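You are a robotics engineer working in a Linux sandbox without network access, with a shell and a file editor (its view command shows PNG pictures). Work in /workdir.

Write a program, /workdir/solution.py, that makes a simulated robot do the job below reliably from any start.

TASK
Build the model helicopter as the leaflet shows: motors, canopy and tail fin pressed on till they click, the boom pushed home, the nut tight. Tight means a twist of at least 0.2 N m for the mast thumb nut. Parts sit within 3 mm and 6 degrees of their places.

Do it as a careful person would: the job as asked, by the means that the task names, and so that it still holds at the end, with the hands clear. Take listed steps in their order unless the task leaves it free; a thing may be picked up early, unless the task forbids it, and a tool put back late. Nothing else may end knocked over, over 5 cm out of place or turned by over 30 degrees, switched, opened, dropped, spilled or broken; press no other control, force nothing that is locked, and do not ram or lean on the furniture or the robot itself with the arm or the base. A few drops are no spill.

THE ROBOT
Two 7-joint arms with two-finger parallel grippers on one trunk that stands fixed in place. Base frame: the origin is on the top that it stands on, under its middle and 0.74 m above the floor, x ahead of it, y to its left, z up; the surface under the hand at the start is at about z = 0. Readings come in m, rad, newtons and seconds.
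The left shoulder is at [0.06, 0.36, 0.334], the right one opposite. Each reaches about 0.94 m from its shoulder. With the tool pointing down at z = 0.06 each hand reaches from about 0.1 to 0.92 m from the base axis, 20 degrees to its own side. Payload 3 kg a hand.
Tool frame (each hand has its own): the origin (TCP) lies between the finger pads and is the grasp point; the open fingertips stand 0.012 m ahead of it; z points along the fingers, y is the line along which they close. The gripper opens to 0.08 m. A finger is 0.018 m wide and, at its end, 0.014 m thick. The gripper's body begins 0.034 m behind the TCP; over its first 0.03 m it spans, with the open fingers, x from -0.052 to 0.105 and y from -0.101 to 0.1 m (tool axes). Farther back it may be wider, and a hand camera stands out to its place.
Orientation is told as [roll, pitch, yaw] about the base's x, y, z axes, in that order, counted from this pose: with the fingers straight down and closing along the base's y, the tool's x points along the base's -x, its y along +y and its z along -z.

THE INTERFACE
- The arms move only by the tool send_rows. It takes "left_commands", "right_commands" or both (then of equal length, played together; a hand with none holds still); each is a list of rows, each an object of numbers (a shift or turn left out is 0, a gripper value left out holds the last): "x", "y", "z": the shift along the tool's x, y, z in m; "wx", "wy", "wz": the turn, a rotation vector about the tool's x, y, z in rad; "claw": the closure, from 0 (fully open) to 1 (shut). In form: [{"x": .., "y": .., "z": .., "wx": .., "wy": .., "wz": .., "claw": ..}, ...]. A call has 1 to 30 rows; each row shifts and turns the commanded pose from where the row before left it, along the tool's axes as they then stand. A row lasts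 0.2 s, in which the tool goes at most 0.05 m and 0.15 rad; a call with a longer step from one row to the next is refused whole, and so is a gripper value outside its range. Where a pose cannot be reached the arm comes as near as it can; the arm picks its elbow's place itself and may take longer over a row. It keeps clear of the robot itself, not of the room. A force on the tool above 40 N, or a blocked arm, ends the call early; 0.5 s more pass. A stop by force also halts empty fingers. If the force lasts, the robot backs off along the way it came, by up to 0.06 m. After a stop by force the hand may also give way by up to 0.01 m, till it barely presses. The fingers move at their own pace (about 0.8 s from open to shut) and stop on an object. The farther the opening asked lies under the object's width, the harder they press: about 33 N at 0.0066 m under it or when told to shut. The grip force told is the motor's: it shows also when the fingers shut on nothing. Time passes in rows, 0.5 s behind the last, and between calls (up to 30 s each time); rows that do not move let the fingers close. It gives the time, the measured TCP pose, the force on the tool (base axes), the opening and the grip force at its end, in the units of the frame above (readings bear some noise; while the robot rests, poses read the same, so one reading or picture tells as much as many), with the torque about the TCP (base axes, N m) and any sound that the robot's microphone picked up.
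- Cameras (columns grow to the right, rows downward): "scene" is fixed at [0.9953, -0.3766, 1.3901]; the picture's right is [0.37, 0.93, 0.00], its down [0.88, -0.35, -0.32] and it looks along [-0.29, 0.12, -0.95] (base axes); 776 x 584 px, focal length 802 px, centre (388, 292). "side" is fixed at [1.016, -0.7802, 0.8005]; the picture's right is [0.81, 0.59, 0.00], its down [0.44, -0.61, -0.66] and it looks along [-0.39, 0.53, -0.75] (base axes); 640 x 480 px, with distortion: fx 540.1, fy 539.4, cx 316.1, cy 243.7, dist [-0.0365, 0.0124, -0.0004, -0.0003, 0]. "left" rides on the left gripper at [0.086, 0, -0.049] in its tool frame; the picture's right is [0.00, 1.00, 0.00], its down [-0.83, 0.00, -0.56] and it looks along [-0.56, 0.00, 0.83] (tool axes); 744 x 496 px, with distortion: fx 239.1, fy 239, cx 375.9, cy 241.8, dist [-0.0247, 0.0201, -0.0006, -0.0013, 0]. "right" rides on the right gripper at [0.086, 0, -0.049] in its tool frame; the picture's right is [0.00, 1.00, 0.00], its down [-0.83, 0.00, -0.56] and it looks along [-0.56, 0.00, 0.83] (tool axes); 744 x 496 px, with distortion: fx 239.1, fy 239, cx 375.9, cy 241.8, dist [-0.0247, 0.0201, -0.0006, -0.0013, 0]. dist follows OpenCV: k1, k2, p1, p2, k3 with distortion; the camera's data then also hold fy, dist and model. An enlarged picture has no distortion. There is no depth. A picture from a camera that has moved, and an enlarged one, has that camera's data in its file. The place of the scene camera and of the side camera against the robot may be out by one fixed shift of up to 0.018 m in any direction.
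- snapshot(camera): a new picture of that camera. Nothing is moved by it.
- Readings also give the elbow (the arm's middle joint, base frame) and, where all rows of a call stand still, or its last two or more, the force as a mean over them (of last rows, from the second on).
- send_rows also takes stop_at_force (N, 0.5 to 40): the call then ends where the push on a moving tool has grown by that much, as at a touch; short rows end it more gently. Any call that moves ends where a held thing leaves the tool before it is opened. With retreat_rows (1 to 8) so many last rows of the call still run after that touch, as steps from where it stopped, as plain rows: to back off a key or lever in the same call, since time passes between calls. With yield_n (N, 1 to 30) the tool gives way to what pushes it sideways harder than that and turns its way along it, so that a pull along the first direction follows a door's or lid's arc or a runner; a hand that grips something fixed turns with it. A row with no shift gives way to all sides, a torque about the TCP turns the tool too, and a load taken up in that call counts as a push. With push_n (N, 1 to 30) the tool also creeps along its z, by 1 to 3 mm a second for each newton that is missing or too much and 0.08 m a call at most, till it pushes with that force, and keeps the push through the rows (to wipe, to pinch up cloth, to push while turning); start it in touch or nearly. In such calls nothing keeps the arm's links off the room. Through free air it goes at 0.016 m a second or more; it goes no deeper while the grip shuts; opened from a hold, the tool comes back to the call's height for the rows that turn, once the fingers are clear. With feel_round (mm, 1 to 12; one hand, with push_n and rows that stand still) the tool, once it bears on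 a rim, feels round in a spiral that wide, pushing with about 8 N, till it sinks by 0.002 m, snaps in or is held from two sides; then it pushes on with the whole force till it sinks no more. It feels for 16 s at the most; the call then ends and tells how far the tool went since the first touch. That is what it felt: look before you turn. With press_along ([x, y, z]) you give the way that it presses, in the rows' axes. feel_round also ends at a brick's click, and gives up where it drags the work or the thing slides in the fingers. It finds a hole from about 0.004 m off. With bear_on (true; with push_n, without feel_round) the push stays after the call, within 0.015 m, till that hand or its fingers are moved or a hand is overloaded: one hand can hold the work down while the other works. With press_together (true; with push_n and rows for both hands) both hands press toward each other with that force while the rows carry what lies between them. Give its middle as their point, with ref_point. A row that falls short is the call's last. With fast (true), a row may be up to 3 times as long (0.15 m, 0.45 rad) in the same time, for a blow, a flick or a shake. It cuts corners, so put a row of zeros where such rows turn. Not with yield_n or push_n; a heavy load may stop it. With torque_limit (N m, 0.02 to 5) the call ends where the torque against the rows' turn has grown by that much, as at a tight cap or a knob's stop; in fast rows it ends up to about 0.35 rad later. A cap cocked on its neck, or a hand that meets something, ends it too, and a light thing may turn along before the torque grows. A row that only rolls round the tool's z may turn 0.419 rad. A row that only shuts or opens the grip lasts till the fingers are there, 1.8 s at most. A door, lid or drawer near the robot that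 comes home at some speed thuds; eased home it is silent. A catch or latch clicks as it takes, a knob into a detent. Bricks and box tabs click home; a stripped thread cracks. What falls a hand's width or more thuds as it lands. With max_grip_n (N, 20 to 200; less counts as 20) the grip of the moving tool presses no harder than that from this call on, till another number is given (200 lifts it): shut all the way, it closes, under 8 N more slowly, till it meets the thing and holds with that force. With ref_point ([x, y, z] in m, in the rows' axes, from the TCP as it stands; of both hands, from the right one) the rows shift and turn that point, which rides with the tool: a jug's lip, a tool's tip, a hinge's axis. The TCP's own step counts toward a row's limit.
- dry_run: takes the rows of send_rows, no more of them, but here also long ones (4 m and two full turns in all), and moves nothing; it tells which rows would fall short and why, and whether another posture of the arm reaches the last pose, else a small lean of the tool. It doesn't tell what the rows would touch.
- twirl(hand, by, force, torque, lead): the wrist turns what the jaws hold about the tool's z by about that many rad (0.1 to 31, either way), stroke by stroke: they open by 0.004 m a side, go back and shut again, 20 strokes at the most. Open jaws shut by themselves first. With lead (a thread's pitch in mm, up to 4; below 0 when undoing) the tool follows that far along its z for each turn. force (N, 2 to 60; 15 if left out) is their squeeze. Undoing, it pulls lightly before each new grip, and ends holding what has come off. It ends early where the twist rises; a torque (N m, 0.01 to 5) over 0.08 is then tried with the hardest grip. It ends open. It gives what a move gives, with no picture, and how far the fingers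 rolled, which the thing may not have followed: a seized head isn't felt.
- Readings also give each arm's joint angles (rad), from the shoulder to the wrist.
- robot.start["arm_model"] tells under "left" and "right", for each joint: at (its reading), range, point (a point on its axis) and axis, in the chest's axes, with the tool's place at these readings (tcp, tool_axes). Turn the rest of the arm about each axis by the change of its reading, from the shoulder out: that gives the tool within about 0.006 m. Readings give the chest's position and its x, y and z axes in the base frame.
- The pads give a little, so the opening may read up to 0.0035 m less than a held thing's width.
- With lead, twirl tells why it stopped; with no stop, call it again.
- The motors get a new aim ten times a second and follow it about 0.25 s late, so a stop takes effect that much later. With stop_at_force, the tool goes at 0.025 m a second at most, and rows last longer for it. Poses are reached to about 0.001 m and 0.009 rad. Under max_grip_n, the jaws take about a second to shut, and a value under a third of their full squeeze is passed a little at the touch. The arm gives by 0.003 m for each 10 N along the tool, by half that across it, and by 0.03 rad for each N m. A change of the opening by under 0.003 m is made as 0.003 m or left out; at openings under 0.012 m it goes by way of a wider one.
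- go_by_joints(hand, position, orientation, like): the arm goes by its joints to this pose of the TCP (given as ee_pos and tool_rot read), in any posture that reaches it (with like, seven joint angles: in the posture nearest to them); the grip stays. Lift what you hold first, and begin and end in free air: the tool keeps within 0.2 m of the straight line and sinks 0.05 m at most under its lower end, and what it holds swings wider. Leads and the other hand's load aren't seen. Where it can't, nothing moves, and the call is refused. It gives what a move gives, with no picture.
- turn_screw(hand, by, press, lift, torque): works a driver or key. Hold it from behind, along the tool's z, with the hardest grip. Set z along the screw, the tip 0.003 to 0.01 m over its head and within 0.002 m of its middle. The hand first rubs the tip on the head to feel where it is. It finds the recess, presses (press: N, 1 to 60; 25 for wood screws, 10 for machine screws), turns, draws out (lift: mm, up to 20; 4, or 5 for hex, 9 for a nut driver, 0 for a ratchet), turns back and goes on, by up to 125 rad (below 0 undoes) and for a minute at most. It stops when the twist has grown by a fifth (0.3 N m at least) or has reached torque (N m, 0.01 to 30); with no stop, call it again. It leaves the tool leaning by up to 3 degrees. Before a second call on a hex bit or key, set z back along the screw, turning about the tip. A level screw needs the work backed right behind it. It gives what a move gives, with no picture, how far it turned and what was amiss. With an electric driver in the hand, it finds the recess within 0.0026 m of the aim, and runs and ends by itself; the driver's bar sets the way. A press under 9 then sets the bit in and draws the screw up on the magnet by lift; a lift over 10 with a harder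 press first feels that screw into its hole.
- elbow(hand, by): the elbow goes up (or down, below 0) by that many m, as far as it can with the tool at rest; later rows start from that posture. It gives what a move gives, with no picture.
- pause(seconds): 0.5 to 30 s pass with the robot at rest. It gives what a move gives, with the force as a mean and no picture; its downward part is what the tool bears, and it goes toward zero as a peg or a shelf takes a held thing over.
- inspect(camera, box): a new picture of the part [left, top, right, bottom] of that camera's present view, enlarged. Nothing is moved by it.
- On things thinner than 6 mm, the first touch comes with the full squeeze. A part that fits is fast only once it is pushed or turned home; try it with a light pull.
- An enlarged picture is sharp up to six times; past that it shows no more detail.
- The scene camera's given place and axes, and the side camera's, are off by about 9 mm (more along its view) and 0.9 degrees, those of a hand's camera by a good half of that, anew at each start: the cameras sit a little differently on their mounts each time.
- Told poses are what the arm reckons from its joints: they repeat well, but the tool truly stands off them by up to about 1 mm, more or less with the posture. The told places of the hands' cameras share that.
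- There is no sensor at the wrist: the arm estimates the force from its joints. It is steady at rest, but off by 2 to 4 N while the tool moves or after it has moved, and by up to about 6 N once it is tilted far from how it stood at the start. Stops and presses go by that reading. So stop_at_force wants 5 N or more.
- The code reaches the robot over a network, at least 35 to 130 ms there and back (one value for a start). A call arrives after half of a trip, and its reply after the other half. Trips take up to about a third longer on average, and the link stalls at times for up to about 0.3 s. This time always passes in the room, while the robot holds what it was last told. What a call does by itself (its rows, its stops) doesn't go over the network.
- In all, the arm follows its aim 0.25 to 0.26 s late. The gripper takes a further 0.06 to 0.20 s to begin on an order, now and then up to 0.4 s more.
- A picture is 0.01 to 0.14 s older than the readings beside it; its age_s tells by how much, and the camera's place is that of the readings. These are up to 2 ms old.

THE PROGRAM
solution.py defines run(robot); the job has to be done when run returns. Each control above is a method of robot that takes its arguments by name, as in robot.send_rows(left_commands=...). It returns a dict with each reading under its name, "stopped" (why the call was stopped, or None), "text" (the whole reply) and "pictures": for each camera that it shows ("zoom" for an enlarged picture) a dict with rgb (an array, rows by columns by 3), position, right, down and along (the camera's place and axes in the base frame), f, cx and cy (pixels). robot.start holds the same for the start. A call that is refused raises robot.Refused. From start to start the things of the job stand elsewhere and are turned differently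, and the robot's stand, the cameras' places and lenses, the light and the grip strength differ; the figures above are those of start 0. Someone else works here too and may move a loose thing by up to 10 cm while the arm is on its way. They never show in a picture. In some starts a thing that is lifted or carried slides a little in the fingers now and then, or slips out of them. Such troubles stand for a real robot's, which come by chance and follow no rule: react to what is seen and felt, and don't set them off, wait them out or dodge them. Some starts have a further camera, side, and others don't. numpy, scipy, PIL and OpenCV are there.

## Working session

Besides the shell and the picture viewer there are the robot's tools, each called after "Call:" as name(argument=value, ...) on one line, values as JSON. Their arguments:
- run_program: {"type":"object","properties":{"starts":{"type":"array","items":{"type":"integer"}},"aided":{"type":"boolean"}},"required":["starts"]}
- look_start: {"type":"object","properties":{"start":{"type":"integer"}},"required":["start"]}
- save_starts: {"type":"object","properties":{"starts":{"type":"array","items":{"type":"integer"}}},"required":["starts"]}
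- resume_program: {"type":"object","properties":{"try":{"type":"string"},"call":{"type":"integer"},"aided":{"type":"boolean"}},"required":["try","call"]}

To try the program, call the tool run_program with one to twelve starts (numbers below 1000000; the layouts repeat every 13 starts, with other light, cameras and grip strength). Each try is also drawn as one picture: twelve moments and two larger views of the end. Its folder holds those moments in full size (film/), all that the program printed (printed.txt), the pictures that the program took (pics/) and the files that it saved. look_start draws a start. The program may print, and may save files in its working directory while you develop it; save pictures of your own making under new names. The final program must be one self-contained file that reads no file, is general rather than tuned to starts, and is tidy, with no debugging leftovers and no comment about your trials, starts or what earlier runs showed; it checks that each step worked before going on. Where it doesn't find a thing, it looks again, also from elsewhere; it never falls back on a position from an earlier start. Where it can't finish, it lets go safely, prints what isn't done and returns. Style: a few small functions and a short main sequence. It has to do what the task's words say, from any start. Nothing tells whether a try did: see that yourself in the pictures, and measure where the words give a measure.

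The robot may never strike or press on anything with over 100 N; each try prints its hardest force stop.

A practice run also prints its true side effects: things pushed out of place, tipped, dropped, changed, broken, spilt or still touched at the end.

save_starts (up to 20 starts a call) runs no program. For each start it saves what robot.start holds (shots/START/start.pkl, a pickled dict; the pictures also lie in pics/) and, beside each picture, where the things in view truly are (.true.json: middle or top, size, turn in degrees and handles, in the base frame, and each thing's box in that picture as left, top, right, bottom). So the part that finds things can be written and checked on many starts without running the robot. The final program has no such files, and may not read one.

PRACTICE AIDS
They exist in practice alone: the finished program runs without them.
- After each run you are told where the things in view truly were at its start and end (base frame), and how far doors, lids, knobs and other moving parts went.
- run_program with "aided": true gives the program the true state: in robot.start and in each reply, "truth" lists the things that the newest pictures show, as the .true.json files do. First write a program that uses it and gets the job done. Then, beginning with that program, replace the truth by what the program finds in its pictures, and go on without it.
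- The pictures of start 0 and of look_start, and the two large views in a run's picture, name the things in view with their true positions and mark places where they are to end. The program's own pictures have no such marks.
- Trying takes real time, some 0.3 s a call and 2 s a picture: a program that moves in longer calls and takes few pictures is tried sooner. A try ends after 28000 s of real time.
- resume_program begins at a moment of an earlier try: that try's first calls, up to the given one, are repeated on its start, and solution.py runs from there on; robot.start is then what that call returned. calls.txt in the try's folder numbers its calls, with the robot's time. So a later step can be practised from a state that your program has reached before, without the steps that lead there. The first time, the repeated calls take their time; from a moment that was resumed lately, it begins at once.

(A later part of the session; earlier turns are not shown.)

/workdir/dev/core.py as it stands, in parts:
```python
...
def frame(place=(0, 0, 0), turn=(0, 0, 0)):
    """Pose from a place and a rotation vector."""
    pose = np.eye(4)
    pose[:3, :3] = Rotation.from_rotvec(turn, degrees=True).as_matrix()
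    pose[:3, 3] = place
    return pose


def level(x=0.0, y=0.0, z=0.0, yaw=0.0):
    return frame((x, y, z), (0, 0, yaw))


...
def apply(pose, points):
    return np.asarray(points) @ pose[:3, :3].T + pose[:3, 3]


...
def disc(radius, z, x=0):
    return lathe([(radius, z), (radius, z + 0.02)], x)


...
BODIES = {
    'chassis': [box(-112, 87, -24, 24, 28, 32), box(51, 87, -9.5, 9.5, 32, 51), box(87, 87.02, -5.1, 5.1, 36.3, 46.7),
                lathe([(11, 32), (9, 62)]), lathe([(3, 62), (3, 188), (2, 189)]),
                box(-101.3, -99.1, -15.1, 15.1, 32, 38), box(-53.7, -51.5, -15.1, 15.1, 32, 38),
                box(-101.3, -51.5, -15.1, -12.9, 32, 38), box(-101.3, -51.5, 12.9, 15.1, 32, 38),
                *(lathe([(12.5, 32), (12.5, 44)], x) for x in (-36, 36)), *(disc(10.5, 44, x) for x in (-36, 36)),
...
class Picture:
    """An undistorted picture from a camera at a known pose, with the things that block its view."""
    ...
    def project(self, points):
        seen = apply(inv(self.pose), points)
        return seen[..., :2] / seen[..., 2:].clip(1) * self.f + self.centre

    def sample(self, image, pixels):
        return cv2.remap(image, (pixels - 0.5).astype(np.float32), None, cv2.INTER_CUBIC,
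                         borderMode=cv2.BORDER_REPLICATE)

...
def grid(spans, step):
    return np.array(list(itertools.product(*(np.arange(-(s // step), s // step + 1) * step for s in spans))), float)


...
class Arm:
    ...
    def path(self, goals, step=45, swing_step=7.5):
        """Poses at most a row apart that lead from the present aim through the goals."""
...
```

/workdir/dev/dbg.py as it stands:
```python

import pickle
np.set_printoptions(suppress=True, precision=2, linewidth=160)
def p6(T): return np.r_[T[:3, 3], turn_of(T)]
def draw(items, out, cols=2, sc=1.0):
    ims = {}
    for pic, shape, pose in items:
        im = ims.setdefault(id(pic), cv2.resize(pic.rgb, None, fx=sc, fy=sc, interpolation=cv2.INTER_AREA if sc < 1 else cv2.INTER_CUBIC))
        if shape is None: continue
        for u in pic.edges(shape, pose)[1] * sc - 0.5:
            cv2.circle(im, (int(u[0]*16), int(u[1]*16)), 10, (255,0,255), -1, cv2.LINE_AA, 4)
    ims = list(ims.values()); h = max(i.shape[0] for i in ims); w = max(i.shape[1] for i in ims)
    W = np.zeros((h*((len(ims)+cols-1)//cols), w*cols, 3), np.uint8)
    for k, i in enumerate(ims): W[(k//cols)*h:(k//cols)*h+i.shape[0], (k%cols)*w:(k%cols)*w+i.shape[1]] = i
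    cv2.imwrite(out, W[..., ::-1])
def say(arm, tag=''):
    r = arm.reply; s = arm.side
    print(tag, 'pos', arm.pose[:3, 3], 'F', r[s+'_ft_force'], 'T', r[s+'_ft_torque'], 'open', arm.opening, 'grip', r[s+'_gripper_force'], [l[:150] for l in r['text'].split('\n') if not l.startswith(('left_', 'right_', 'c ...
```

Call:
run_program(starts=[0,1,2,3,4,5,6,7,8,9,10,11], aided=true)

```text
start 0: the program ran to its end; ended at 18 s after 25 calls; force stops 0; side effects: none; picture: runs/020_start0/film.png
truly, at the start (base frame, m): helicopter chassis middle [0.502, -0.273, 0.104], turned 90.0 degrees; flight battery middle [0.422, -0.427, 0.019], turned 94.0 degrees; white main gear middle [0.447, 0.14, 0.016], turned 90.0 degrees; grey main gear middle [0.55, 0.14, 0.016], turned 90.0 degrees; swash plate middle [0.642, -0.222, 0.016], turned 90.0 degrees; mast sleeve middle [0.642, -0.162, 0.022], turned 90.0 degrees; black rotor middle [0.532, -0.62, 0.017], turned -180.0 degrees; yellow rotor middle [0.532, -0.56, 0.017], turned -180.0 degrees; balance bar middle [0.512, -0.504, 0.016], turned 90.0 degrees; tail boom middle [0.647, 0.063, 0.03], turned 90.0 degrees; red motor middle [0.642, -0.342, 0.026], turned 90.0 degrees; blue motor middle [0.642, -0.287, 0.033], turned 90.0 degrees; helicopter canopy middle [0.632, -0.43, 0.031], turned 90.0 degrees; mast thumb nut middle [0.642, -0.107, 0.019], turned 90.0 degrees; tail fin middle [0.567, 0.049, 0.03], turned 90.0 degrees; helicopter leaflet middle [0.237, -0.28, 0.133], turned 92.0 degrees
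truly, at the end (base frame, m): helicopter chassis middle [0.502, -0.273, 0.104], turned 90.0 degrees; flight battery middle [0.422, -0.427, 0.019], turned 94.0 degrees; white main gear middle [0.447, 0.14, 0.016], turned 90.0 degrees; grey main gear middle [0.55, 0.14, 0.016], turned 90.0 degrees; swash plate middle [0.642, -0.222, 0.016], turned 90.0 degrees; mast sleeve middle [0.642, -0.162, 0.022], turned 90.0 degrees; black rotor middle [0.532, -0.62, 0.017], turned -180.0 degrees; yellow rotor middle [0.532, -0.56, 0.017], turned -180.0 degrees; balance bar middle [0.512, -0.504, 0.016], turned 90.0 degrees; tail boom middle [0.647, 0.063, 0.03], turned 90.0 degrees; red motor middle [0.642, -0.342, 0.026], turned 90.0 degrees; blue motor middle [0.642, -0.287, 0.033], turned 90.0 degrees; helicopter canopy middle [0.632, -0.43, 0.031], turned 90.0 degrees; mast thumb nut middle [0.642, -0.107, 0.019], turned 90.0 degrees; tail fin middle [0.567, 0.049, 0.03], turned 90.0 degrees; helicopter project board middle [0.532, -0.232, 0.011], turned 90.0 degrees
[array([640.3,  45.2, 277.6]), array([ 463.3, -486.4,  289.5])] [array([ 60.1, 360.1, 334. ]), array([  60.1, -359.9,  334. ])]
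grip 16.5 0.0
CAL left 0.6351945854483926 [ 1.08 -2.39 -3.32] [ 0.36  0.16 -0.09]
grip 22.4 0.0
CAL right 0.6355871886120996 [ 1.09  1.98 -6.49] [ 0.51 -0.5   0.38]

start 1: the program ran to its end; ended at 17 s after 25 calls; force stops 0; side effects: none; picture: runs/020_start1/film.png
truly, at the start (base frame, m): helicopter chassis middle [0.517, -0.26, 0.104], turned 91.0 degrees; flight battery middle [0.439, -0.415, 0.019], turned 95.0 degrees; white main gear middle [0.456, 0.152, 0.016], turned 91.0 degrees; grey main gear middle [0.559, 0.154, 0.016], turned 91.0 degrees; swash plate middle [0.656, -0.207, 0.016], turned 91.0 degrees; mast sleeve middle [0.655, -0.147, 0.022], turned 91.0 degrees; black rotor middle [0.552, -0.607, 0.017], turned -179.0 degrees; yellow rotor middle [0.551, -0.547, 0.017], turned -179.0 degrees; balance bar middle [0.53, -0.491, 0.016], turned 91.0 degrees; tail boom middle [0.657, 0.078, 0.03], turned 91.0 degrees; red motor middle [0.658, -0.327, 0.026], turned 91.0 degrees; blue motor middle [0.657, -0.272, 0.033], turned 91.0 degrees; helicopter canopy middle [0.649, -0.415, 0.031], turned 91.0 degrees; mast thumb nut middle [0.654, -0.092, 0.019], turned 91.0 degrees; tail fin middle [0.577, 0.063, 0.03], turned 91.0 degrees; helicopter leaflet middle [0.237, -0.276, 0.133], turned 89.0 degrees
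truly, at the end (base frame, m): helicopter chassis middle [0.517, -0.26, 0.104], turned 91.0 degrees; flight battery middle [0.439, -0.415, 0.019], turned 95.0 degrees; white main gear middle [0.456, 0.152, 0.016], turned 91.0 degrees; grey main gear middle [0.559, 0.154, 0.016], turned 91.0 degrees; swash plate middle [0.656, -0.207, 0.016], turned 91.0 degrees; mast sleeve middle [0.655, -0.147, 0.022], turned 91.0 degrees; black rotor middle [0.552, -0.607, 0.017], turned -179.0 degrees; yellow rotor middle [0.551, -0.547, 0.017], turned -179.0 degrees; balance bar middle [0.53, -0.491, 0.016], turned 91.0 degrees; tail boom middle [0.657, 0.078, 0.03], turned 91.0 degrees; red motor middle [0.658, -0.327, 0.026], turned 91.0 degrees; blue motor middle [0.657, -0.272, 0.033], turned 91.0 degrees; helicopter canopy middle [0.649, -0.415, 0.031], turned 91.0 degrees; mast thumb nut middle [0.654, -0.092, 0.019], turned 91.0 degrees; tail fin middle [0.577, 0.063, 0.03], turned 91.0 degrees; helicopter project board middle [0.546, -0.219, 0.011], turned 91.0 degrees
[array([558.5,  41. , 341.6]), array([ 394.5, -348.7,  294.9])] [array([ 60.2, 360. , 333.9]), array([  60.2, -360. ,  333.9])]
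grip 25.3 0.0
CAL left 0.6246887228744219 [-3.    1.   -7.75] [0.53 0.06 0.46]
grip 25.5 0.0
CAL right 0.6601620029455081 [-0.16 -0.15  1.03] [0.55 0.29 0.15]

start 2: the program ran to its end; ended at 16 s after 25 calls; force stops 0; side effects: none; picture: runs/020_start2/film.png
truly, at the start (base frame, m): helicopter chassis middle [0.565, -0.214, 0.104], turned 91.0 degrees; flight battery middle [0.487, -0.368, 0.019], turned 95.0 degrees; white main gear middle [0.506, 0.199, 0.016], turned 91.0 degrees; grey main gear middle [0.609, 0.2, 0.016], turned 91.0 degrees; swash plate middle [0.705, -0.161, 0.016], turned 91.0 degrees; mast sleeve middle [0.704, -0.101, 0.022], turned 91.0 degrees; black rotor middle [0.599, -0.56, 0.017], turned -179.0 degrees; yellow rotor middle [0.599, -0.5, 0.017], turned -179.0 degrees; balance bar middle [0.578, -0.444, 0.016], turned 91.0 degrees; tail boom middle [0.707, 0.124, 0.03], turned 91.0 degrees; red motor middle [0.706, -0.281, 0.026], turned 91.0 degrees; blue motor middle [0.706, -0.226, 0.033], turned 91.0 degrees; helicopter canopy middle [0.697, -0.369, 0.031], turned 91.0 degrees; mast thumb nut middle [0.704, -0.046, 0.019], turned 91.0 degrees; tail fin middle [0.627, 0.109, 0.03], turned 91.0 degrees; helicopter leaflet middle [0.309, -0.269, 0.133], turned 90.0 degrees
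truly, at the end (base frame, m): helicopter chassis middle [0.565, -0.214, 0.104], turned 91.0 degrees; flight battery middle [0.487, -0.368, 0.019], turned 95.0 degrees; white main gear middle [0.506, 0.199, 0.016], turned 91.0 degrees; grey main gear middle [0.609, 0.2, 0.016], turned 91.0 degrees; swash plate middle [0.705, -0.161, 0.016], turned 91.0 degrees; mast sleeve middle [0.704, -0.101, 0.022], turned 91.0 degrees; black rotor middle [0.599, -0.56, 0.017], turned -179.0 degrees; yellow rotor middle [0.599, -0.5, 0.017], turned -179.0 degrees; balance bar middle [0.578, -0.444, 0.016], turned 91.0 degrees; tail boom middle [0.707, 0.124, 0.03], turned 91.0 degrees; red motor middle [0.706, -0.281, 0.026], turned 91.0 degrees; blue motor middle [0.706, -0.226, 0.033], turned 91.0 degrees; helicopter canopy middle [0.697, -0.369, 0.031], turned 91.0 degrees; mast thumb nut middle [0.704, -0.046, 0.019], turned 91.0 degrees; tail fin middle [0.627, 0.109, 0.03], turned 91.0 degrees; helicopter leaflet middle [0.309, -0.269, 0.133], turned 90.0 degrees
[array([679.3, 107.7, 280.6]), array([ 484.8, -357.5,  308. ])] [array([ 60. , 360.1, 333.9]), array([  60. , -359.9,  333.9])]
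grip 29.1 0.0
CAL left 0.6242402574186628 [-6.89  5.17  3.2 ] [-0.1  -0.47  0.25]
grip 18.5 0.0
CAL right 0.5945945945945946 [5.56 4.36 2.99] [ 0.04 -0.49  0.66]

start 3: the program ran to its end; ended at 16 s after 25 calls; force stops 0; side effects: none; picture: runs/020_start3/film.png
truly, at the start (base frame, m): helicopter chassis middle [0.56, -0.211, 0.104], turned 90.0 degrees; flight battery middle [0.48, -0.365, 0.019], turned 94.0 degrees; white main gear middle [0.505, 0.202, 0.016], turned 90.0 degrees; grey main gear middle [0.608, 0.202, 0.016], turned 90.0 degrees; swash plate middle [0.7, -0.16, 0.016], turned 90.0 degrees; mast sleeve middle [0.7, -0.1, 0.022], turned 90.0 degrees; black rotor middle [0.59, -0.558, 0.017], turned -180.0 degrees; yellow rotor middle [0.59, -0.498, 0.017], turned -180.0 degrees; balance bar middle [0.57, -0.442, 0.016], turned 90.0 degrees; tail boom middle [0.705, 0.125, 0.03], turned 90.0 degrees; red motor middle [0.7, -0.28, 0.026], turned 90.0 degrees; blue motor middle [0.7, -0.225, 0.033], turned 90.0 degrees; helicopter canopy middle [0.69, -0.368, 0.031], turned 90.0 degrees; mast thumb nut middle [0.7, -0.045, 0.019], turned 90.0 degrees; tail fin middle [0.625, 0.111, 0.03], turned 90.0 degrees; helicopter project board middle [0.59, -0.17, 0.011], turned 90.0 degrees
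truly, at the end (base frame, m): helicopter chassis middle [0.56, -0.211, 0.104], turned 90.0 degrees; flight battery middle [0.48, -0.365, 0.019], turned 94.0 degrees; white main gear middle [0.505, 0.202, 0.016], turned 90.0 degrees; grey main gear middle [0.608, 0.202, 0.016], turned 90.0 degrees; swash plate middle [0.7, -0.16, 0.016], turned 90.0 degrees; mast sleeve middle [0.7, -0.1, 0.022], turned 90.0 degrees; black rotor middle [0.59, -0.558, 0.017], turned -180.0 degrees; yellow rotor middle [0.59, -0.498, 0.017], turned -180.0 degrees; balance bar middle [0.57, -0.442, 0.016], turned 90.0 degrees; tail boom middle [0.705, 0.125, 0.03], turned 90.0 degrees; red motor middle [0.7, -0.28, 0.026], turned 90.0 degrees; blue motor middle [0.7, -0.225, 0.033], turned 90.0 degrees; helicopter canopy middle [0.69, -0.368, 0.031], turned 90.0 degrees; mast thumb nut middle [0.7, -0.045, 0.019], turned 90.0 degrees; tail fin middle [0.625, 0.111, 0.03], turned 90.0 degrees; helicopter project board middle [0.59, -0.17, 0.011], turned 90.0 degrees
[array([619.2,  97.3, 287.1]), array([ 516. , -437.5,  354. ])] [array([ 60. , 359.9, 334.1]), array([  60. , -360.1,  334.1])]
grip 33.3 0.0
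CAL left 0.6120906801007556 [-3.6   4.66 -6.77] [-0.06 -0.23 -0.24]
grip 32.9 0.0
CAL right 0.6387381275440976 [ 1.01  1.41 -0.28] [ 0.1  -0.24  0.02]

start 4: the program ran to its end; ended at 16 s after 25 calls; force stops 0; side effects: none; picture: runs/020_start4/film.png
truly, at the start (base frame, m): helicopter chassis middle [0.56, -0.216, 0.104], turned 91.0 degrees; flight battery middle [0.483, -0.372, 0.019], turned 95.0 degrees; white main gear middle [0.498, 0.196, 0.016], turned 91.0 degrees; grey main gear middle [0.601, 0.198, 0.016], turned 91.0 degrees; swash plate middle [0.699, -0.163, 0.016], turned 91.0 degrees; mast sleeve middle [0.698, -0.103, 0.022], turned 91.0 degrees; black rotor middle [0.597, -0.563, 0.017], turned -179.0 degrees; yellow rotor middle [0.595, -0.503, 0.017], turned -179.0 degrees; balance bar middle [0.574, -0.447, 0.016], turned 91.0 degrees; tail boom middle [0.699, 0.122, 0.03], turned 91.0 degrees; red motor middle [0.701, -0.283, 0.026], turned 91.0 degrees; blue motor middle [0.7, -0.228, 0.033], turned 91.0 degrees; helicopter canopy middle [0.693, -0.371, 0.031], turned 91.0 degrees; mast thumb nut middle [0.697, -0.048, 0.019], turned 91.0 degrees; tail fin middle [0.619, 0.107, 0.03], turned 91.0 degrees; helicopter leaflet middle [0.282, -0.289, 0.133], turned 89.0 degrees
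truly, at the end (base frame, m): helicopter chassis middle [0.56, -0.216, 0.104], turned 91.0 degrees; flight battery middle [0.483, -0.372, 0.019], turned 95.0 degrees; white main gear middle [0.498, 0.196, 0.016], turned 91.0 degrees; grey main gear middle [0.601, 0.198, 0.016], turned 91.0 degrees; swash plate middle [0.699, -0.163, 0.016], turned 91.0 degrees; mast sleeve middle [0.698, -0.103, 0.022], turned 91.0 degrees; black rotor middle [0.597, -0.563, 0.017], turned -179.0 degrees; yellow rotor middle [0.595, -0.503, 0.017], turned -179.0 degrees; balance bar middle [0.574, -0.447, 0.016], turned 91.0 degrees; tail boom middle [0.699, 0.122, 0.03], turned 91.0 degrees; red motor middle [0.701, -0.283, 0.026], turned 91.0 degrees; blue motor middle [0.7, -0.228, 0.033], turned 91.0 degrees; helicopter canopy middle [0.693, -0.371, 0.031], turned 91.0 degrees; mast thumb nut middle [0.697, -0.048, 0.019], turned 91.0 degrees; tail fin middle [0.619, 0.107, 0.03], turned 91.0 degrees; helicopter leaflet middle [0.282, -0.289, 0.133], turned 89.0 degrees
[array([559.5,  46. , 283.8]), array([ 394.7, -361.8,  309.4])] [array([ 60. , 360.2, 334. ]), array([  60. , -359.8,  334. ])]
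grip 25.6 0.0
CAL left 0.7652645861601085 [ 1.19  5.87 13.74] [ 0.12 -0.03  0.47]
grip 27.7 0.0
CAL right 0.8010018214936248 [-1.68 -6.93  2.09] [0.44 0.05 0.09]

start 5: the program ran to its end; ended at 14 s after 25 calls; force stops 0; side effects: none; picture: runs/020_start5/film.png
truly, at the start (base frame, m): helicopter chassis middle [0.565, -0.208, 0.104], turned 91.0 degrees; flight battery middle [0.487, -0.363, 0.019], turned 95.0 degrees; white main gear middle [0.505, 0.204, 0.016], turned 91.0 degrees; grey main gear middle [0.608, 0.206, 0.016], turned 91.0 degrees; swash plate middle [0.704, -0.155, 0.016], turned 91.0 degrees; mast sleeve middle [0.703, -0.095, 0.022], turned 91.0 degrees; black rotor middle [0.599, -0.554, 0.017], turned -179.0 degrees; yellow rotor middle [0.598, -0.495, 0.017], turned -179.0 degrees; balance bar middle [0.578, -0.439, 0.016], turned 91.0 degrees; tail boom middle [0.706, 0.13, 0.03], turned 91.0 degrees; red motor middle [0.706, -0.275, 0.026], turned 91.0 degrees; blue motor middle [0.705, -0.22, 0.033], turned 91.0 degrees; helicopter canopy middle [0.697, -0.363, 0.031], turned 91.0 degrees; mast thumb nut middle [0.703, -0.04, 0.019], turned 91.0 degrees; tail fin middle [0.626, 0.115, 0.03], turned 91.0 degrees; helicopter leaflet middle [0.267, -0.278, 0.133], turned 87.0 degrees
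truly, at the end (base frame, m): helicopter chassis middle [0.565, -0.208, 0.104], turned 91.0 degrees; flight battery middle [0.487, -0.363, 0.019], turned 95.0 degrees; white main gear middle [0.505, 0.204, 0.016], turned 91.0 degrees; grey main gear middle [0.608, 0.206, 0.016], turned 91.0 degrees; swash plate middle [0.704, -0.155, 0.016], turned 91.0 degrees; mast sleeve middle [0.703, -0.095, 0.022], turned 91.0 degrees; black rotor middle [0.599, -0.554, 0.017], turned -179.0 degrees; yellow rotor middle [0.598, -0.495, 0.017], turned -179.0 degrees; balance bar middle [0.578, -0.439, 0.016], turned 91.0 degrees; tail boom middle [0.706, 0.13, 0.03], turned 91.0 degrees; red motor middle [0.706, -0.275, 0.026], turned 91.0 degrees; blue motor middle [0.705, -0.22, 0.033], turned 91.0 degrees; helicopter canopy middle [0.697, -0.363, 0.031], turned 91.0 degrees; mast thumb nut middle [0.703, -0.04, 0.019], turned 91.0 degrees; tail fin middle [0.626, 0.115, 0.03], turned 91.0 degrees; helicopter leaflet middle [0.267, -0.278, 0.133], turned 87.0 degrees
[array([512.7, 128.7, 312. ]), array([ 550.2, -365.4,  339.1])] [array([ 60. , 360. , 334.1]), array([  60. , -360. ,  334.1])]
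grip 34.3 0.0
CAL left 0.6289264756644805 [-5.87 -2.44 -7.4 ] [ 0.64 -0.38  0.2 ]
grip 34.3 0.0
CAL right 0.6499661475964793 [ 4.54 -7.87 -8.71] [0.32 0.27 0.  ]

start 6: the program ran to its end; ended at 17 s after 25 calls; force stops 0; side effects: none; picture: runs/020_start6/film.png
truly, at the start (base frame, m): helicopter chassis middle [0.51, -0.261, 0.104], turned 90.0 degrees; flight battery middle [0.43, -0.415, 0.019], turned 94.0 degrees; white main gear middle [0.455, 0.152, 0.016], turned 90.0 degrees; grey main gear middle [0.558, 0.152, 0.016], turned 90.0 degrees; swash plate middle [0.65, -0.21, 0.016], turned 90.0 degrees; mast sleeve middle [0.65, -0.15, 0.022], turned 90.0 degrees; black rotor middle [0.54, -0.608, 0.017], turned -180.0 degrees; yellow rotor middle [0.54, -0.548, 0.017], turned -180.0 degrees; balance bar middle [0.52, -0.492, 0.016], turned 90.0 degrees; tail boom middle [0.655, 0.075, 0.03], turned 90.0 degrees; red motor middle [0.65, -0.33, 0.026], turned 90.0 degrees; blue motor middle [0.65, -0.275, 0.033], turned 90.0 degrees; helicopter canopy middle [0.64, -0.418, 0.031], turned 90.0 degrees; mast thumb nut middle [0.65, -0.095, 0.019], turned 90.0 degrees; tail fin middle [0.575, 0.061, 0.03], turned 90.0 degrees; helicopter leaflet middle [0.261, -0.275, 0.133], turned 89.0 degrees
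truly, at the end (base frame, m): helicopter chassis middle [0.51, -0.261, 0.104], turned 90.0 degrees; flight battery middle [0.43, -0.415, 0.019], turned 94.0 degrees; white main gear middle [0.455, 0.152, 0.016], turned 90.0 degrees; grey main gear middle [0.558, 0.152, 0.016], turned 90.0 degrees; swash plate middle [0.65, -0.21, 0.016], turned 90.0 degrees; mast sleeve middle [0.65, -0.15, 0.022], turned 90.0 degrees; black rotor middle [0.54, -0.608, 0.017], turned -180.0 degrees; yellow rotor middle [0.54, -0.548, 0.017], turned -180.0 degrees; balance bar middle [0.52, -0.492, 0.016], turned 90.0 degrees; tail boom middle [0.655, 0.075, 0.03], turned 90.0 degrees; red motor middle [0.65, -0.33, 0.026], turned 90.0 degrees; blue motor middle [0.65, -0.275, 0.033], turned 90.0 degrees; helicopter canopy middle [0.64, -0.418, 0.031], turned 90.0 degrees; mast thumb nut middle [0.65, -0.095, 0.019], turned 90.0 degrees; tail fin middle [0.575, 0.061, 0.03], turned 90.0 degrees; helicopter project board middle [0.54, -0.22, 0.011], turned 90.0 degrees
[array([649.7,   0.8, 330.2]), array([ 375.8, -358.3,  350.1])] [array([ 60.1, 359.9, 333.8]), array([  60.1, -360.1,  333.8])]
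grip 23.4 0.0
CAL left 0.7862385321100918 [-4.69 -1.06  8.22] [ 0.02 -1.12 -0.24]
grip 24.7 0.0
CAL right 0.657416923603974 [-2.68 -2.02 -1.16] [-0.07  0.32 -0.51]

start 7: the program ran to its end; ended at 17 s after 25 calls; force stops 0; side effects: none; picture: runs/020_start7/film.png
truly, at the start (base frame, m): helicopter chassis middle [0.508, -0.273, 0.104], turned 90.0 degrees; flight battery middle [0.428, -0.427, 0.019], turned 94.0 degrees; white main gear middle [0.451, 0.14, 0.016], turned 90.0 degrees; grey main gear middle [0.554, 0.14, 0.016], turned 90.0 degrees; swash plate middle [0.648, -0.221, 0.016], turned 90.0 degrees; mast sleeve middle [0.647, -0.161, 0.022], turned 90.0 degrees; black rotor middle [0.539, -0.62, 0.017], turned -180.0 degrees; yellow rotor middle [0.539, -0.56, 0.017], turned -180.0 degrees; balance bar middle [0.519, -0.504, 0.016], turned 90.0 degrees; tail boom middle [0.652, 0.064, 0.03], turned 90.0 degrees; red motor middle [0.648, -0.341, 0.026], turned 90.0 degrees; blue motor middle [0.648, -0.286, 0.033], turned 90.0 degrees; helicopter canopy middle [0.638, -0.429, 0.031], turned 90.0 degrees; mast thumb nut middle [0.647, -0.106, 0.019], turned 90.0 degrees; tail fin middle [0.572, 0.05, 0.03], turned 90.0 degrees; helicopter leaflet middle [0.238, -0.276, 0.133], turned 89.0 degrees
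truly, at the end (base frame, m): helicopter chassis middle [0.508, -0.273, 0.104], turned 90.0 degrees; flight battery middle [0.428, -0.427, 0.019], turned 94.0 degrees; white main gear middle [0.451, 0.14, 0.016], turned 90.0 degrees; grey main gear middle [0.554, 0.14, 0.016], turned 90.0 degrees; swash plate middle [0.648, -0.221, 0.016], turned 90.0 degrees; mast sleeve middle [0.647, -0.161, 0.022], turned 90.0 degrees; black rotor middle [0.539, -0.62, 0.017], turned -180.0 degrees; yellow rotor middle [0.539, -0.56, 0.017], turned -180.0 degrees; balance bar middle [0.519, -0.504, 0.016], turned 90.0 degrees; tail boom middle [0.652, 0.064, 0.03], turned 90.0 degrees; red motor middle [0.648, -0.341, 0.026], turned 90.0 degrees; blue motor middle [0.648, -0.286, 0.033], turned 90.0 degrees; helicopter canopy middle [0.638, -0.429, 0.031], turned 90.0 degrees; mast thumb nut middle [0.647, -0.106, 0.019], turned 90.0 degrees; tail fin middle [0.572, 0.05, 0.03], turned 90.0 degrees; helicopter project board middle [0.538, -0.232, 0.011], turned 90.0 degrees
[array([483.5,  37.9, 374.3]), array([ 368.4, -381. ,  379.7])] [array([ 60.1, 360. , 334. ]), array([  60.1, -360. ,  334. ])]
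grip 25.7 0.0
CAL left 0.8040109389243391 [ 0.55 -4.64  6.17] [-0.48 -0.23  0.37]
grip 24.7 0.0
CAL right 0.7644389438943895 [0.59 3.42 8.7 ] [-0.68  0.05  0.4 ]

start 8: the program ran to its end; ended at 17 s after 25 calls; force stops 0; side effects: none; picture: runs/020_start8/film.png
truly, at the start (base frame, m): helicopter chassis middle [0.575, -0.031, 0.104], turned 90.0 degrees; flight battery middle [0.495, -0.185, 0.019], turned 94.0 degrees; white main gear middle [0.521, 0.382, 0.016], turned 90.0 degrees; grey main gear middle [0.624, 0.381, 0.016], turned 90.0 degrees; swash plate middle [0.715, 0.019, 0.016], turned 90.0 degrees; mast sleeve middle [0.715, 0.079, 0.022], turned 90.0 degrees; black rotor middle [0.605, -0.379, 0.017], turned 180.0 degrees; yellow rotor middle [0.605, -0.319, 0.017], turned 180.0 degrees; balance bar middle [0.585, -0.262, 0.016], turned 90.0 degrees; tail boom middle [0.721, 0.304, 0.03], turned 90.0 degrees; red motor middle [0.715, -0.101, 0.026], turned 90.0 degrees; blue motor middle [0.715, -0.046, 0.033], turned 90.0 degrees; helicopter canopy middle [0.705, -0.189, 0.031], turned 90.0 degrees; mast thumb nut middle [0.715, 0.134, 0.019], turned 90.0 degrees; tail fin middle [0.641, 0.291, 0.03], turned 90.0 degrees; helicopter leaflet middle [0.277, -0.08, 0.133], turned 76.0 degrees
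truly, at the end (base frame, m): helicopter chassis middle [0.575, -0.031, 0.104], turned 90.0 degrees; flight battery middle [0.495, -0.185, 0.019], turned 94.0 degrees; white main gear middle [0.521, 0.382, 0.016], turned 90.0 degrees; grey main gear middle [0.624, 0.381, 0.016], turned 90.0 degrees; swash plate middle [0.715, 0.019, 0.016], turned 90.0 degrees; mast sleeve middle [0.715, 0.079, 0.022], turned 90.0 degrees; black rotor middle [0.605, -0.379, 0.017], turned 180.0 degrees; yellow rotor middle [0.605, -0.319, 0.017], turned 180.0 degrees; balance bar middle [0.585, -0.262, 0.016], turned 90.0 degrees; tail boom middle [0.721, 0.304, 0.03], turned 90.0 degrees; red motor middle [0.715, -0.101, 0.026], turned 90.0 degrees; blue motor middle [0.715, -0.046, 0.033], turned 90.0 degrees; helicopter canopy middle [0.705, -0.189, 0.031], turned 90.0 degrees; mast thumb nut middle [0.715, 0.134, 0.019], turned 90.0 degrees; tail fin middle [0.641, 0.291, 0.03], turned 90.0 degrees; helicopter project board middle [0.605, 0.009, 0.011], turned 90.0 degrees
[array([639.4, 229.1, 354.4]), array([ 540.9, -229.7,  323.9])] [array([ 59.9, 359.9, 333.9]), array([  59.9, -360.1,  333.9])]
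grip 24.7 0.0
CAL left 0.7924226254002135 [ 4.46  3.17 17.32] [0.37 0.38 0.28]
grip 24.1 0.0
CAL right 0.597864768683274 [0.19 3.83 0.32] [ 0.34 -0.16 -0.06]

start 9: the program ran to its end; ended at 16 s after 25 calls; force stops 0; side effects: none; picture: runs/020_start9/film.png
truly, at the start (base frame, m): helicopter chassis middle [0.516, -0.257, 0.104], turned 89.0 degrees; flight battery middle [0.434, -0.41, 0.019], turned 93.0 degrees; white main gear middle [0.465, 0.157, 0.016], turned 89.0 degrees; grey main gear middle [0.568, 0.156, 0.016], turned 89.0 degrees; swash plate middle [0.656, -0.207, 0.016], turned 89.0 degrees; mast sleeve middle [0.657, -0.147, 0.022], turned 89.0 degrees; black rotor middle [0.542, -0.604, 0.017], turned 179.0 degrees; yellow rotor middle [0.542, -0.544, 0.017], turned 179.0 degrees; balance bar middle [0.523, -0.488, 0.016], turned 89.0 degrees; tail boom middle [0.664, 0.077, 0.03], turned 89.0 degrees; red motor middle [0.655, -0.327, 0.026], turned 89.0 degrees; blue motor middle [0.655, -0.272, 0.033], turned 89.0 degrees; helicopter canopy middle [0.644, -0.415, 0.031], turned 89.0 degrees; mast thumb nut middle [0.658, -0.092, 0.019], turned 89.0 degrees; tail fin middle [0.584, 0.064, 0.03], turned 89.0 degrees; helicopter project board middle [0.546, -0.216, 0.011], turned 89.0 degrees
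truly, at the end (base frame, m): helicopter chassis middle [0.516, -0.257, 0.104], turned 89.0 degrees; flight battery middle [0.434, -0.41, 0.019], turned 93.0 degrees; white main gear middle [0.465, 0.157, 0.016], turned 89.0 degrees; grey main gear middle [0.568, 0.156, 0.016], turned 89.0 degrees; swash plate middle [0.656, -0.207, 0.016], turned 89.0 degrees; mast sleeve middle [0.657, -0.147, 0.022], turned 89.0 degrees; black rotor middle [0.542, -0.604, 0.017], turned 179.0 degrees; yellow rotor middle [0.542, -0.544, 0.017], turned 179.0 degrees; balance bar middle [0.523, -0.488, 0.016], turned 89.0 degrees; tail boom middle [0.664, 0.077, 0.03], turned 89.0 degrees; red motor middle [0.655, -0.327, 0.026], turned 89.0 degrees; blue motor middle [0.655, -0.272, 0.033], turned 89.0 degrees; helicopter canopy middle [0.644, -0.415, 0.031], turned 89.0 degrees; mast thumb nut middle [0.658, -0.092, 0.019], turned 89.0 degrees; tail fin middle [0.584, 0.064, 0.03], turned 89.0 degrees; helicopter project board middle [0.546, -0.216, 0.011], turned 89.0 degrees
[array([554. ,  78.8, 329.5]), array([ 694.2, -360.4,  329.9])] [array([ 60.1, 360. , 333.9]), array([  60.1, -360. ,  333.9])]
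grip 31.5 0.0
CAL left 0.6191342306293197 [ 1.37  7.62 -6.89] [-0.68 -0.1   0.27]
grip 34.7 0.0
CAL right 0.6181494661921708 [-2.66  2.3  -2.22] [ 0.38 -0.12 -0.1 ]

start 10: the program ran to its end; ended at 19 s after 25 calls; force stops 0; side effects: none; picture: runs/020_start10/film.png
truly, at the start (base frame, m): helicopter chassis middle [0.51, -0.261, 0.104], turned 90.0 degrees; flight battery middle [0.43, -0.415, 0.019], turned 94.0 degrees; white main gear middle [0.455, 0.152, 0.016], turned 90.0 degrees; grey main gear middle [0.558, 0.152, 0.016], turned 90.0 degrees; swash plate middle [0.65, -0.21, 0.016], turned 90.0 degrees; mast sleeve middle [0.65, -0.15, 0.022], turned 90.0 degrees; black rotor middle [0.54, -0.608, 0.017], turned -180.0 degrees; yellow rotor middle [0.54, -0.548, 0.017], turned -180.0 degrees; balance bar middle [0.52, -0.492, 0.016], turned 90.0 degrees; tail boom middle [0.655, 0.075, 0.03], turned 90.0 degrees; red motor middle [0.65, -0.33, 0.026], turned 90.0 degrees; blue motor middle [0.65, -0.275, 0.033], turned 90.0 degrees; helicopter canopy middle [0.64, -0.418, 0.031], turned 90.0 degrees; mast thumb nut middle [0.65, -0.095, 0.019], turned 90.0 degrees; tail fin middle [0.575, 0.061, 0.03], turned 90.0 degrees; helicopter leaflet middle [0.239, -0.271, 0.133], turned 96.0 degrees
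truly, at the end (base frame, m): helicopter chassis middle [0.51, -0.261, 0.104], turned 90.0 degrees; flight battery middle [0.43, -0.415, 0.019], turned 94.0 degrees; white main gear middle [0.455, 0.152, 0.016], turned 90.0 degrees; grey main gear middle [0.558, 0.152, 0.016], turned 90.0 degrees; swash plate middle [0.65, -0.21, 0.016], turned 90.0 degrees; mast sleeve middle [0.65, -0.15, 0.022], turned 90.0 degrees; black rotor middle [0.54, -0.608, 0.017], turned -180.0 degrees; yellow rotor middle [0.54, -0.548, 0.017], turned -180.0 degrees; balance bar middle [0.52, -0.492, 0.016], turned 90.0 degrees; tail boom middle [0.655, 0.075, 0.03], turned 90.0 degrees; red motor middle [0.65, -0.33, 0.026], turned 90.0 degrees; blue motor middle [0.65, -0.275, 0.033], turned 90.0 degrees; helicopter canopy middle [0.64, -0.418, 0.031], turned 90.0 degrees; mast thumb nut middle [0.65, -0.095, 0.019], turned 90.0 degrees; tail fin middle [0.575, 0.061, 0.03], turned 90.0 degrees; helicopter project board middle [0.54, -0.22, 0.011], turned 90.0 degrees
[array([549.8,  -1.8, 331.3]), array([ 365. , -396.7,  382.5])] [array([ 60.1, 360. , 334.1]), array([  60.1, -360. ,  334.1])]
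grip 26.0 0.0
CAL left 0.6674568235692516 [-2.91 -1.02 -2.84] [ 0.51 -0.2  -0.31]
grip 18.4 0.0
CAL right 0.6755698005698005 [-0.15  2.67  3.82] [0.12 0.19 0.11]

start 11: the program ran to its end; ended at 18 s after 25 calls; force stops 0; side effects: none; picture: runs/020_start11/film.png
truly, at the start (base frame, m): helicopter chassis middle [0.526, -0.276, 0.104], turned 90.0 degrees; flight battery middle [0.445, -0.429, 0.019], turned 94.0 degrees; white main gear middle [0.474, 0.138, 0.016], turned 90.0 degrees; grey main gear middle [0.577, 0.137, 0.016], turned 90.0 degrees; swash plate middle [0.666, -0.226, 0.016], turned 90.0 degrees; mast sleeve middle [0.667, -0.166, 0.022], turned 90.0 degrees; black rotor middle [0.553, -0.623, 0.017], turned 180.0 degrees; yellow rotor middle [0.554, -0.563, 0.017], turned 180.0 degrees; balance bar middle [0.534, -0.507, 0.016], turned 90.0 degrees; tail boom middle [0.674, 0.059, 0.03], turned 90.0 degrees; red motor middle [0.665, -0.346, 0.026], turned 90.0 degrees; blue motor middle [0.666, -0.291, 0.033], turned 90.0 degrees; helicopter canopy middle [0.655, -0.434, 0.031], turned 90.0 degrees; mast thumb nut middle [0.667, -0.111, 0.019], turned 90.0 degrees; tail fin middle [0.593, 0.046, 0.03], turned 90.0 degrees; helicopter leaflet middle [0.228, -0.293, 0.133], turned 92.0 degrees
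truly, at the end (base frame, m): helicopter chassis middle [0.526, -0.276, 0.104], turned 90.0 degrees; flight battery middle [0.445, -0.429, 0.019], turned 94.0 degrees; white main gear middle [0.474, 0.138, 0.016], turned 90.0 degrees; grey main gear middle [0.577, 0.137, 0.016], turned 90.0 degrees; swash plate middle [0.666, -0.226, 0.016], turned 90.0 degrees; mast sleeve middle [0.667, -0.166, 0.022], turned 90.0 degrees; black rotor middle [0.553, -0.623, 0.017], turned 180.0 degrees; yellow rotor middle [0.554, -0.563, 0.017], turned 180.0 degrees; balance bar middle [0.534, -0.507, 0.016], turned 90.0 degrees; tail boom middle [0.674, 0.059, 0.03], turned 90.0 degrees; red motor middle [0.665, -0.346, 0.026], turned 90.0 degrees; blue motor middle [0.666, -0.291, 0.033], turned 90.0 degrees; helicopter canopy middle [0.655, -0.434, 0.031], turned 90.0 degrees; mast thumb nut middle [0.667, -0.111, 0.019], turned 90.0 degrees; tail fin middle [0.593, 0.046, 0.03], turned 90.0 degrees; helicopter project board middle [0.556, -0.235, 0.011], turned 90.0 degrees
[array([521.2, -20.8, 309.3]), array([ 422.8, -412.4,  339.8])] [array([ 60. , 360.1, 334. ]), array([  60. , -359.9,  334. ])]
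grip 24.7 0.0
CAL left 0.7491053677932406 [-4.61 -4.5  -2.09] [0.28 0.04 0.57]
grip 23.0 0.0
CAL right 0.6279467031089853 [ 3.29 -4.58 -2.06] [-0.29 -0.45 -0.04]
```

```bash
cd /workdir; cat > dev/s1.py <<'EOF'
import sys, glob; sys.path.insert(0, 'dev')
from core import *
exec(open('dev/dbg.py').read())
def stitch(tiles, y):
    eye = tiles[0].pose[:3, 3]; scale = 0.55
    size = (round(760 / scale), round(500 / scale))
    pose = frame(eye) @ level(yaw=90) @ frame(turn=(180, 0, 0))
    f = (eye[2] - 9) / scale
    cx, cy = (eye[1] - (y - 380)) / scale, (eye[0] - 310) / scale
    u, v = np.meshgrid(np.arange(size[0]) + .5, np.arange(size[1]) + .5)
    pts = apply(pose, np.dstack([(u - cx) / f, (v - cy) / f, np.ones_like(u)]) * 300)
    rgb = np.zeros((size[1], size[0], 3), np.uint8)
    for t in sorted(tiles, key=lambda t: t.f):
        px = t.project(pts); ok = ((px > 1) & (px < t.size - 1)).all(2)
        rgb[ok] = t.sample(t.rgb, px)[ok]
    return Picture(dict(rgb=rgb, f=f, cx=cx, cy=cy), pose)
def load(d):
    S = pickle.load(open(d + '/S.pkl', 'rb'))
    return S, [stitch([Picture(a, p) for a, p, _ in S['tiles'][s]], y) for s, y in (('right', -380), ('left', 160))]
if __name__ == '__main__':
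    ims = []
    for k in sys.argv[1:]:
        S, pics = load(f'runs/020_start{k}')
        print([t[0]['f'] for t in S['tiles']['left']])
        ims.append(np.hstack([cv2.resize(p.rgb, None, fx=.55, fy=.55, interpolation=cv2.INTER_AREA) for p in pics]))
    cv2.imwrite('m.png', np.vstack(ims)[..., ::-1])
EOF
python3 dev/s1.py 0 4 8
```

```text
[593.4, 600.1, 749.4, 747.0]
[560.3, 558.4, 719.9, 714.7]
[547.3, 561.2, 703.4, 717.4]
```

View /workdir/m.png

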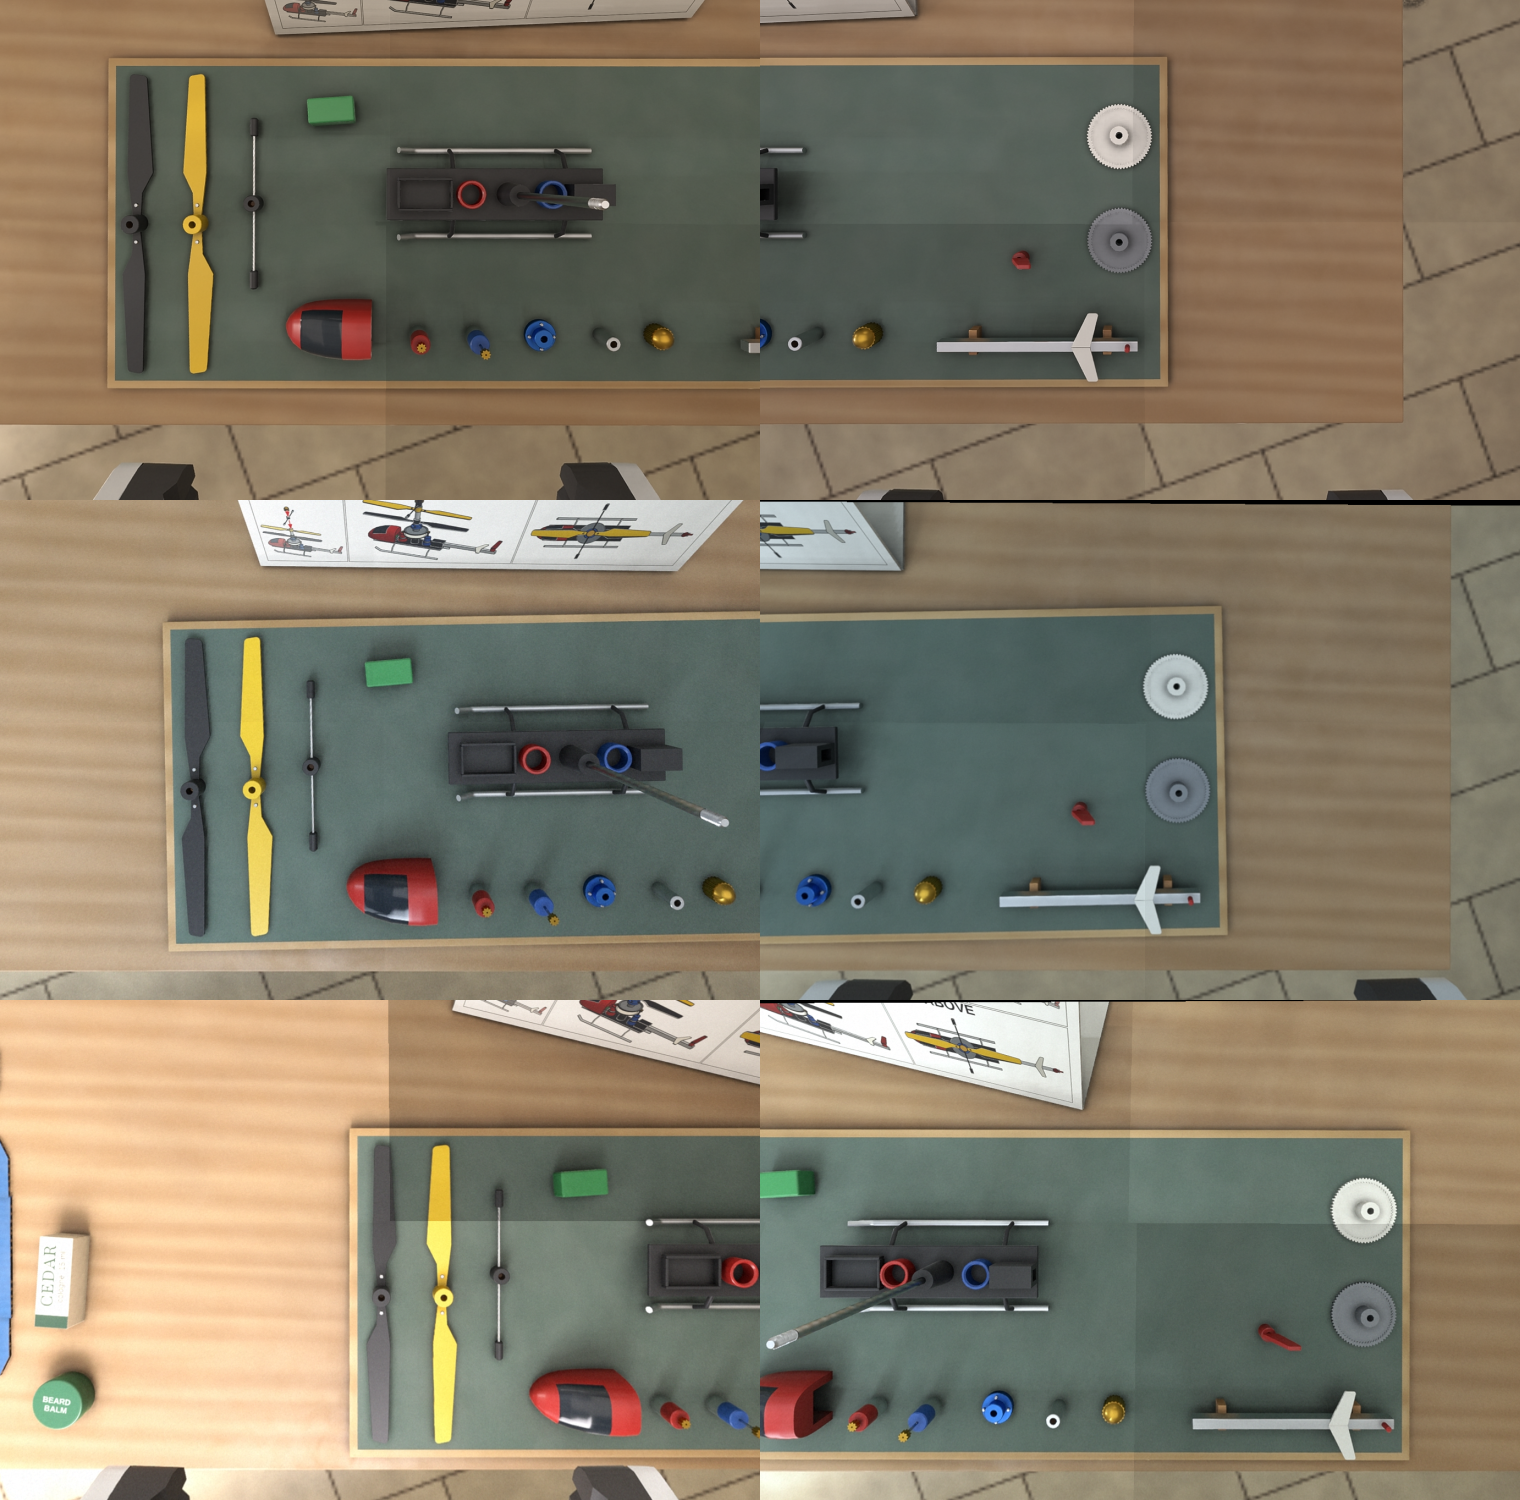

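```bash
cd /workdir; python3 - <<'EOF'
import re
s=open('dev/s1.py').read()
s=s.replace("""        rgb[ok] = t.sample(t.rgb, px)[ok]""","""        new = t.sample(t.rgb, px).astype(float); both = ok & rgb.any(2)
        gain = np.median(rgb[both] / (new[both] + .5), axis=0) if both.sum() > 100 else 1
        rgb[ok] = (new * gain).clip(0, 255)[ok]""")
open('dev/s1.py','w').write(s)
EOF
cat > dev/s2.py <<'EOF'
from s1 import *
NAMES = {'chassis': 'helicopter chassis', 'battery': 'flight battery', 'canopy': 'helicopter canopy', 'white gear': 'white main gear', 'grey gear': 'grey main gear',
         'sleeve': 'mast sleeve', 'boom': 'tail boom', 'fin': 'tail fin', 'nut': 'mast thumb nut', 'board': 'helicopter project board'}
OFF = {'chassis': 11, 'canopy': 42, 'boom': -95, 'fin': -6}
def true_pose(tr, name):
    t = [t for t in tr if t['name'] == NAMES.get(name, name)]
    if not t: return None
    t = t[0]
    return level(1000 * t['centre'][0], 1000 * t['centre'][1], 1000 * t['foot_top_z'][0], t['yaw'] + (90 if name == 'balance bar' else 0)) @ level(OFF.get(name, 0))
PAINT = {'chassis': [0], 'red motor': [1], 'blue motor': [1], 'battery': [0], 'canopy': [0], 'white gear': [2], 'grey gear': [2], 'swash plate': [2], 'sleeve': [0], 'black rotor': [4, 5], 'yellow rotor': [4, 5], 'balance bar': [3, 4], 'boom': [0], 'fin': [0, 1], 'nut': [0, 1]}
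if __name__ == '__main__':
    ims = []; st = {}
    for k in range(12):
        S, pics = load(f'runs/020_start{k}')
        ims.append(np.hstack([cv2.resize(p.rgb, None, fx=.27, fy=.27, interpolation=cv2.INTER_AREA) for p in pics]))
        tr = S['truth2'] + S['truth']
        B = true_pose(tr, 'board')
        for p in pics:
            px = p.project(apply(B, grid((390, 140, 0), 10))); px = px[((px > 0) & (px < p.size - 1)).all(1)].astype(int)
            mat = np.median(p.rgb[px[:, 1], px[:, 0]], axis=0); st.setdefault('mat', []).append(mat)
            for n, idx in PAINT.items():
                T = true_pose(tr, n)
                pts = np.concatenate([(b := BODIES[n][i].reshape(-1, 3)).mean(0) * .3 + .7 * b for i in idx])
                if n == 'sleeve': pts = disc(5, 26).reshape(-1, 3)
                px = p.project(apply(T, pts))
                if not ((px > 0) & (px < p.size - 1)).all(): continue
                px = px.astype(int); c = np.log((p.rgb[px[:, 1], px[:, 0]] + 8.) / (mat + 8))
                st.setdefault(n, []).append(np.c_[c.mean(1), c[:, 0] - c[:, 1], c[:, 2] - c[:, 1]])
    print('mat', np.array(st.pop('mat')).astype(int).tolist())
    for n, v in st.items():
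        m = np.array([np.median(a, axis=0) for a in v]); a = np.concatenate(v)
        print(n.ljust(14), 'med', np.median(m, 0), 'min', m.min(0), 'max', m.max(0), 'p15', np.percentile(a, 15, axis=0), 'p85', np.percentile(a, 85, axis=0))
    cv2.imwrite('m.png', np.vstack([np.hstack(ims[i:i + 2]) for i in range(0, 12, 2)])[..., ::-1])
EOF
cd /workdir; PYTHONPATH=dev python3 dev/s2.py
```

```text
Traceback (most recent call last):
  File "/workdir/dev/s2.py", line 1, in <module>
    from s1 import *
  File "/workdir/dev/s1.py", line 2, in <module>
    from core import *
  File "/workdir/dev/core.py", line 6, in <module>
    import cv2
ModuleNotFoundError: No module named 'cv2'
```

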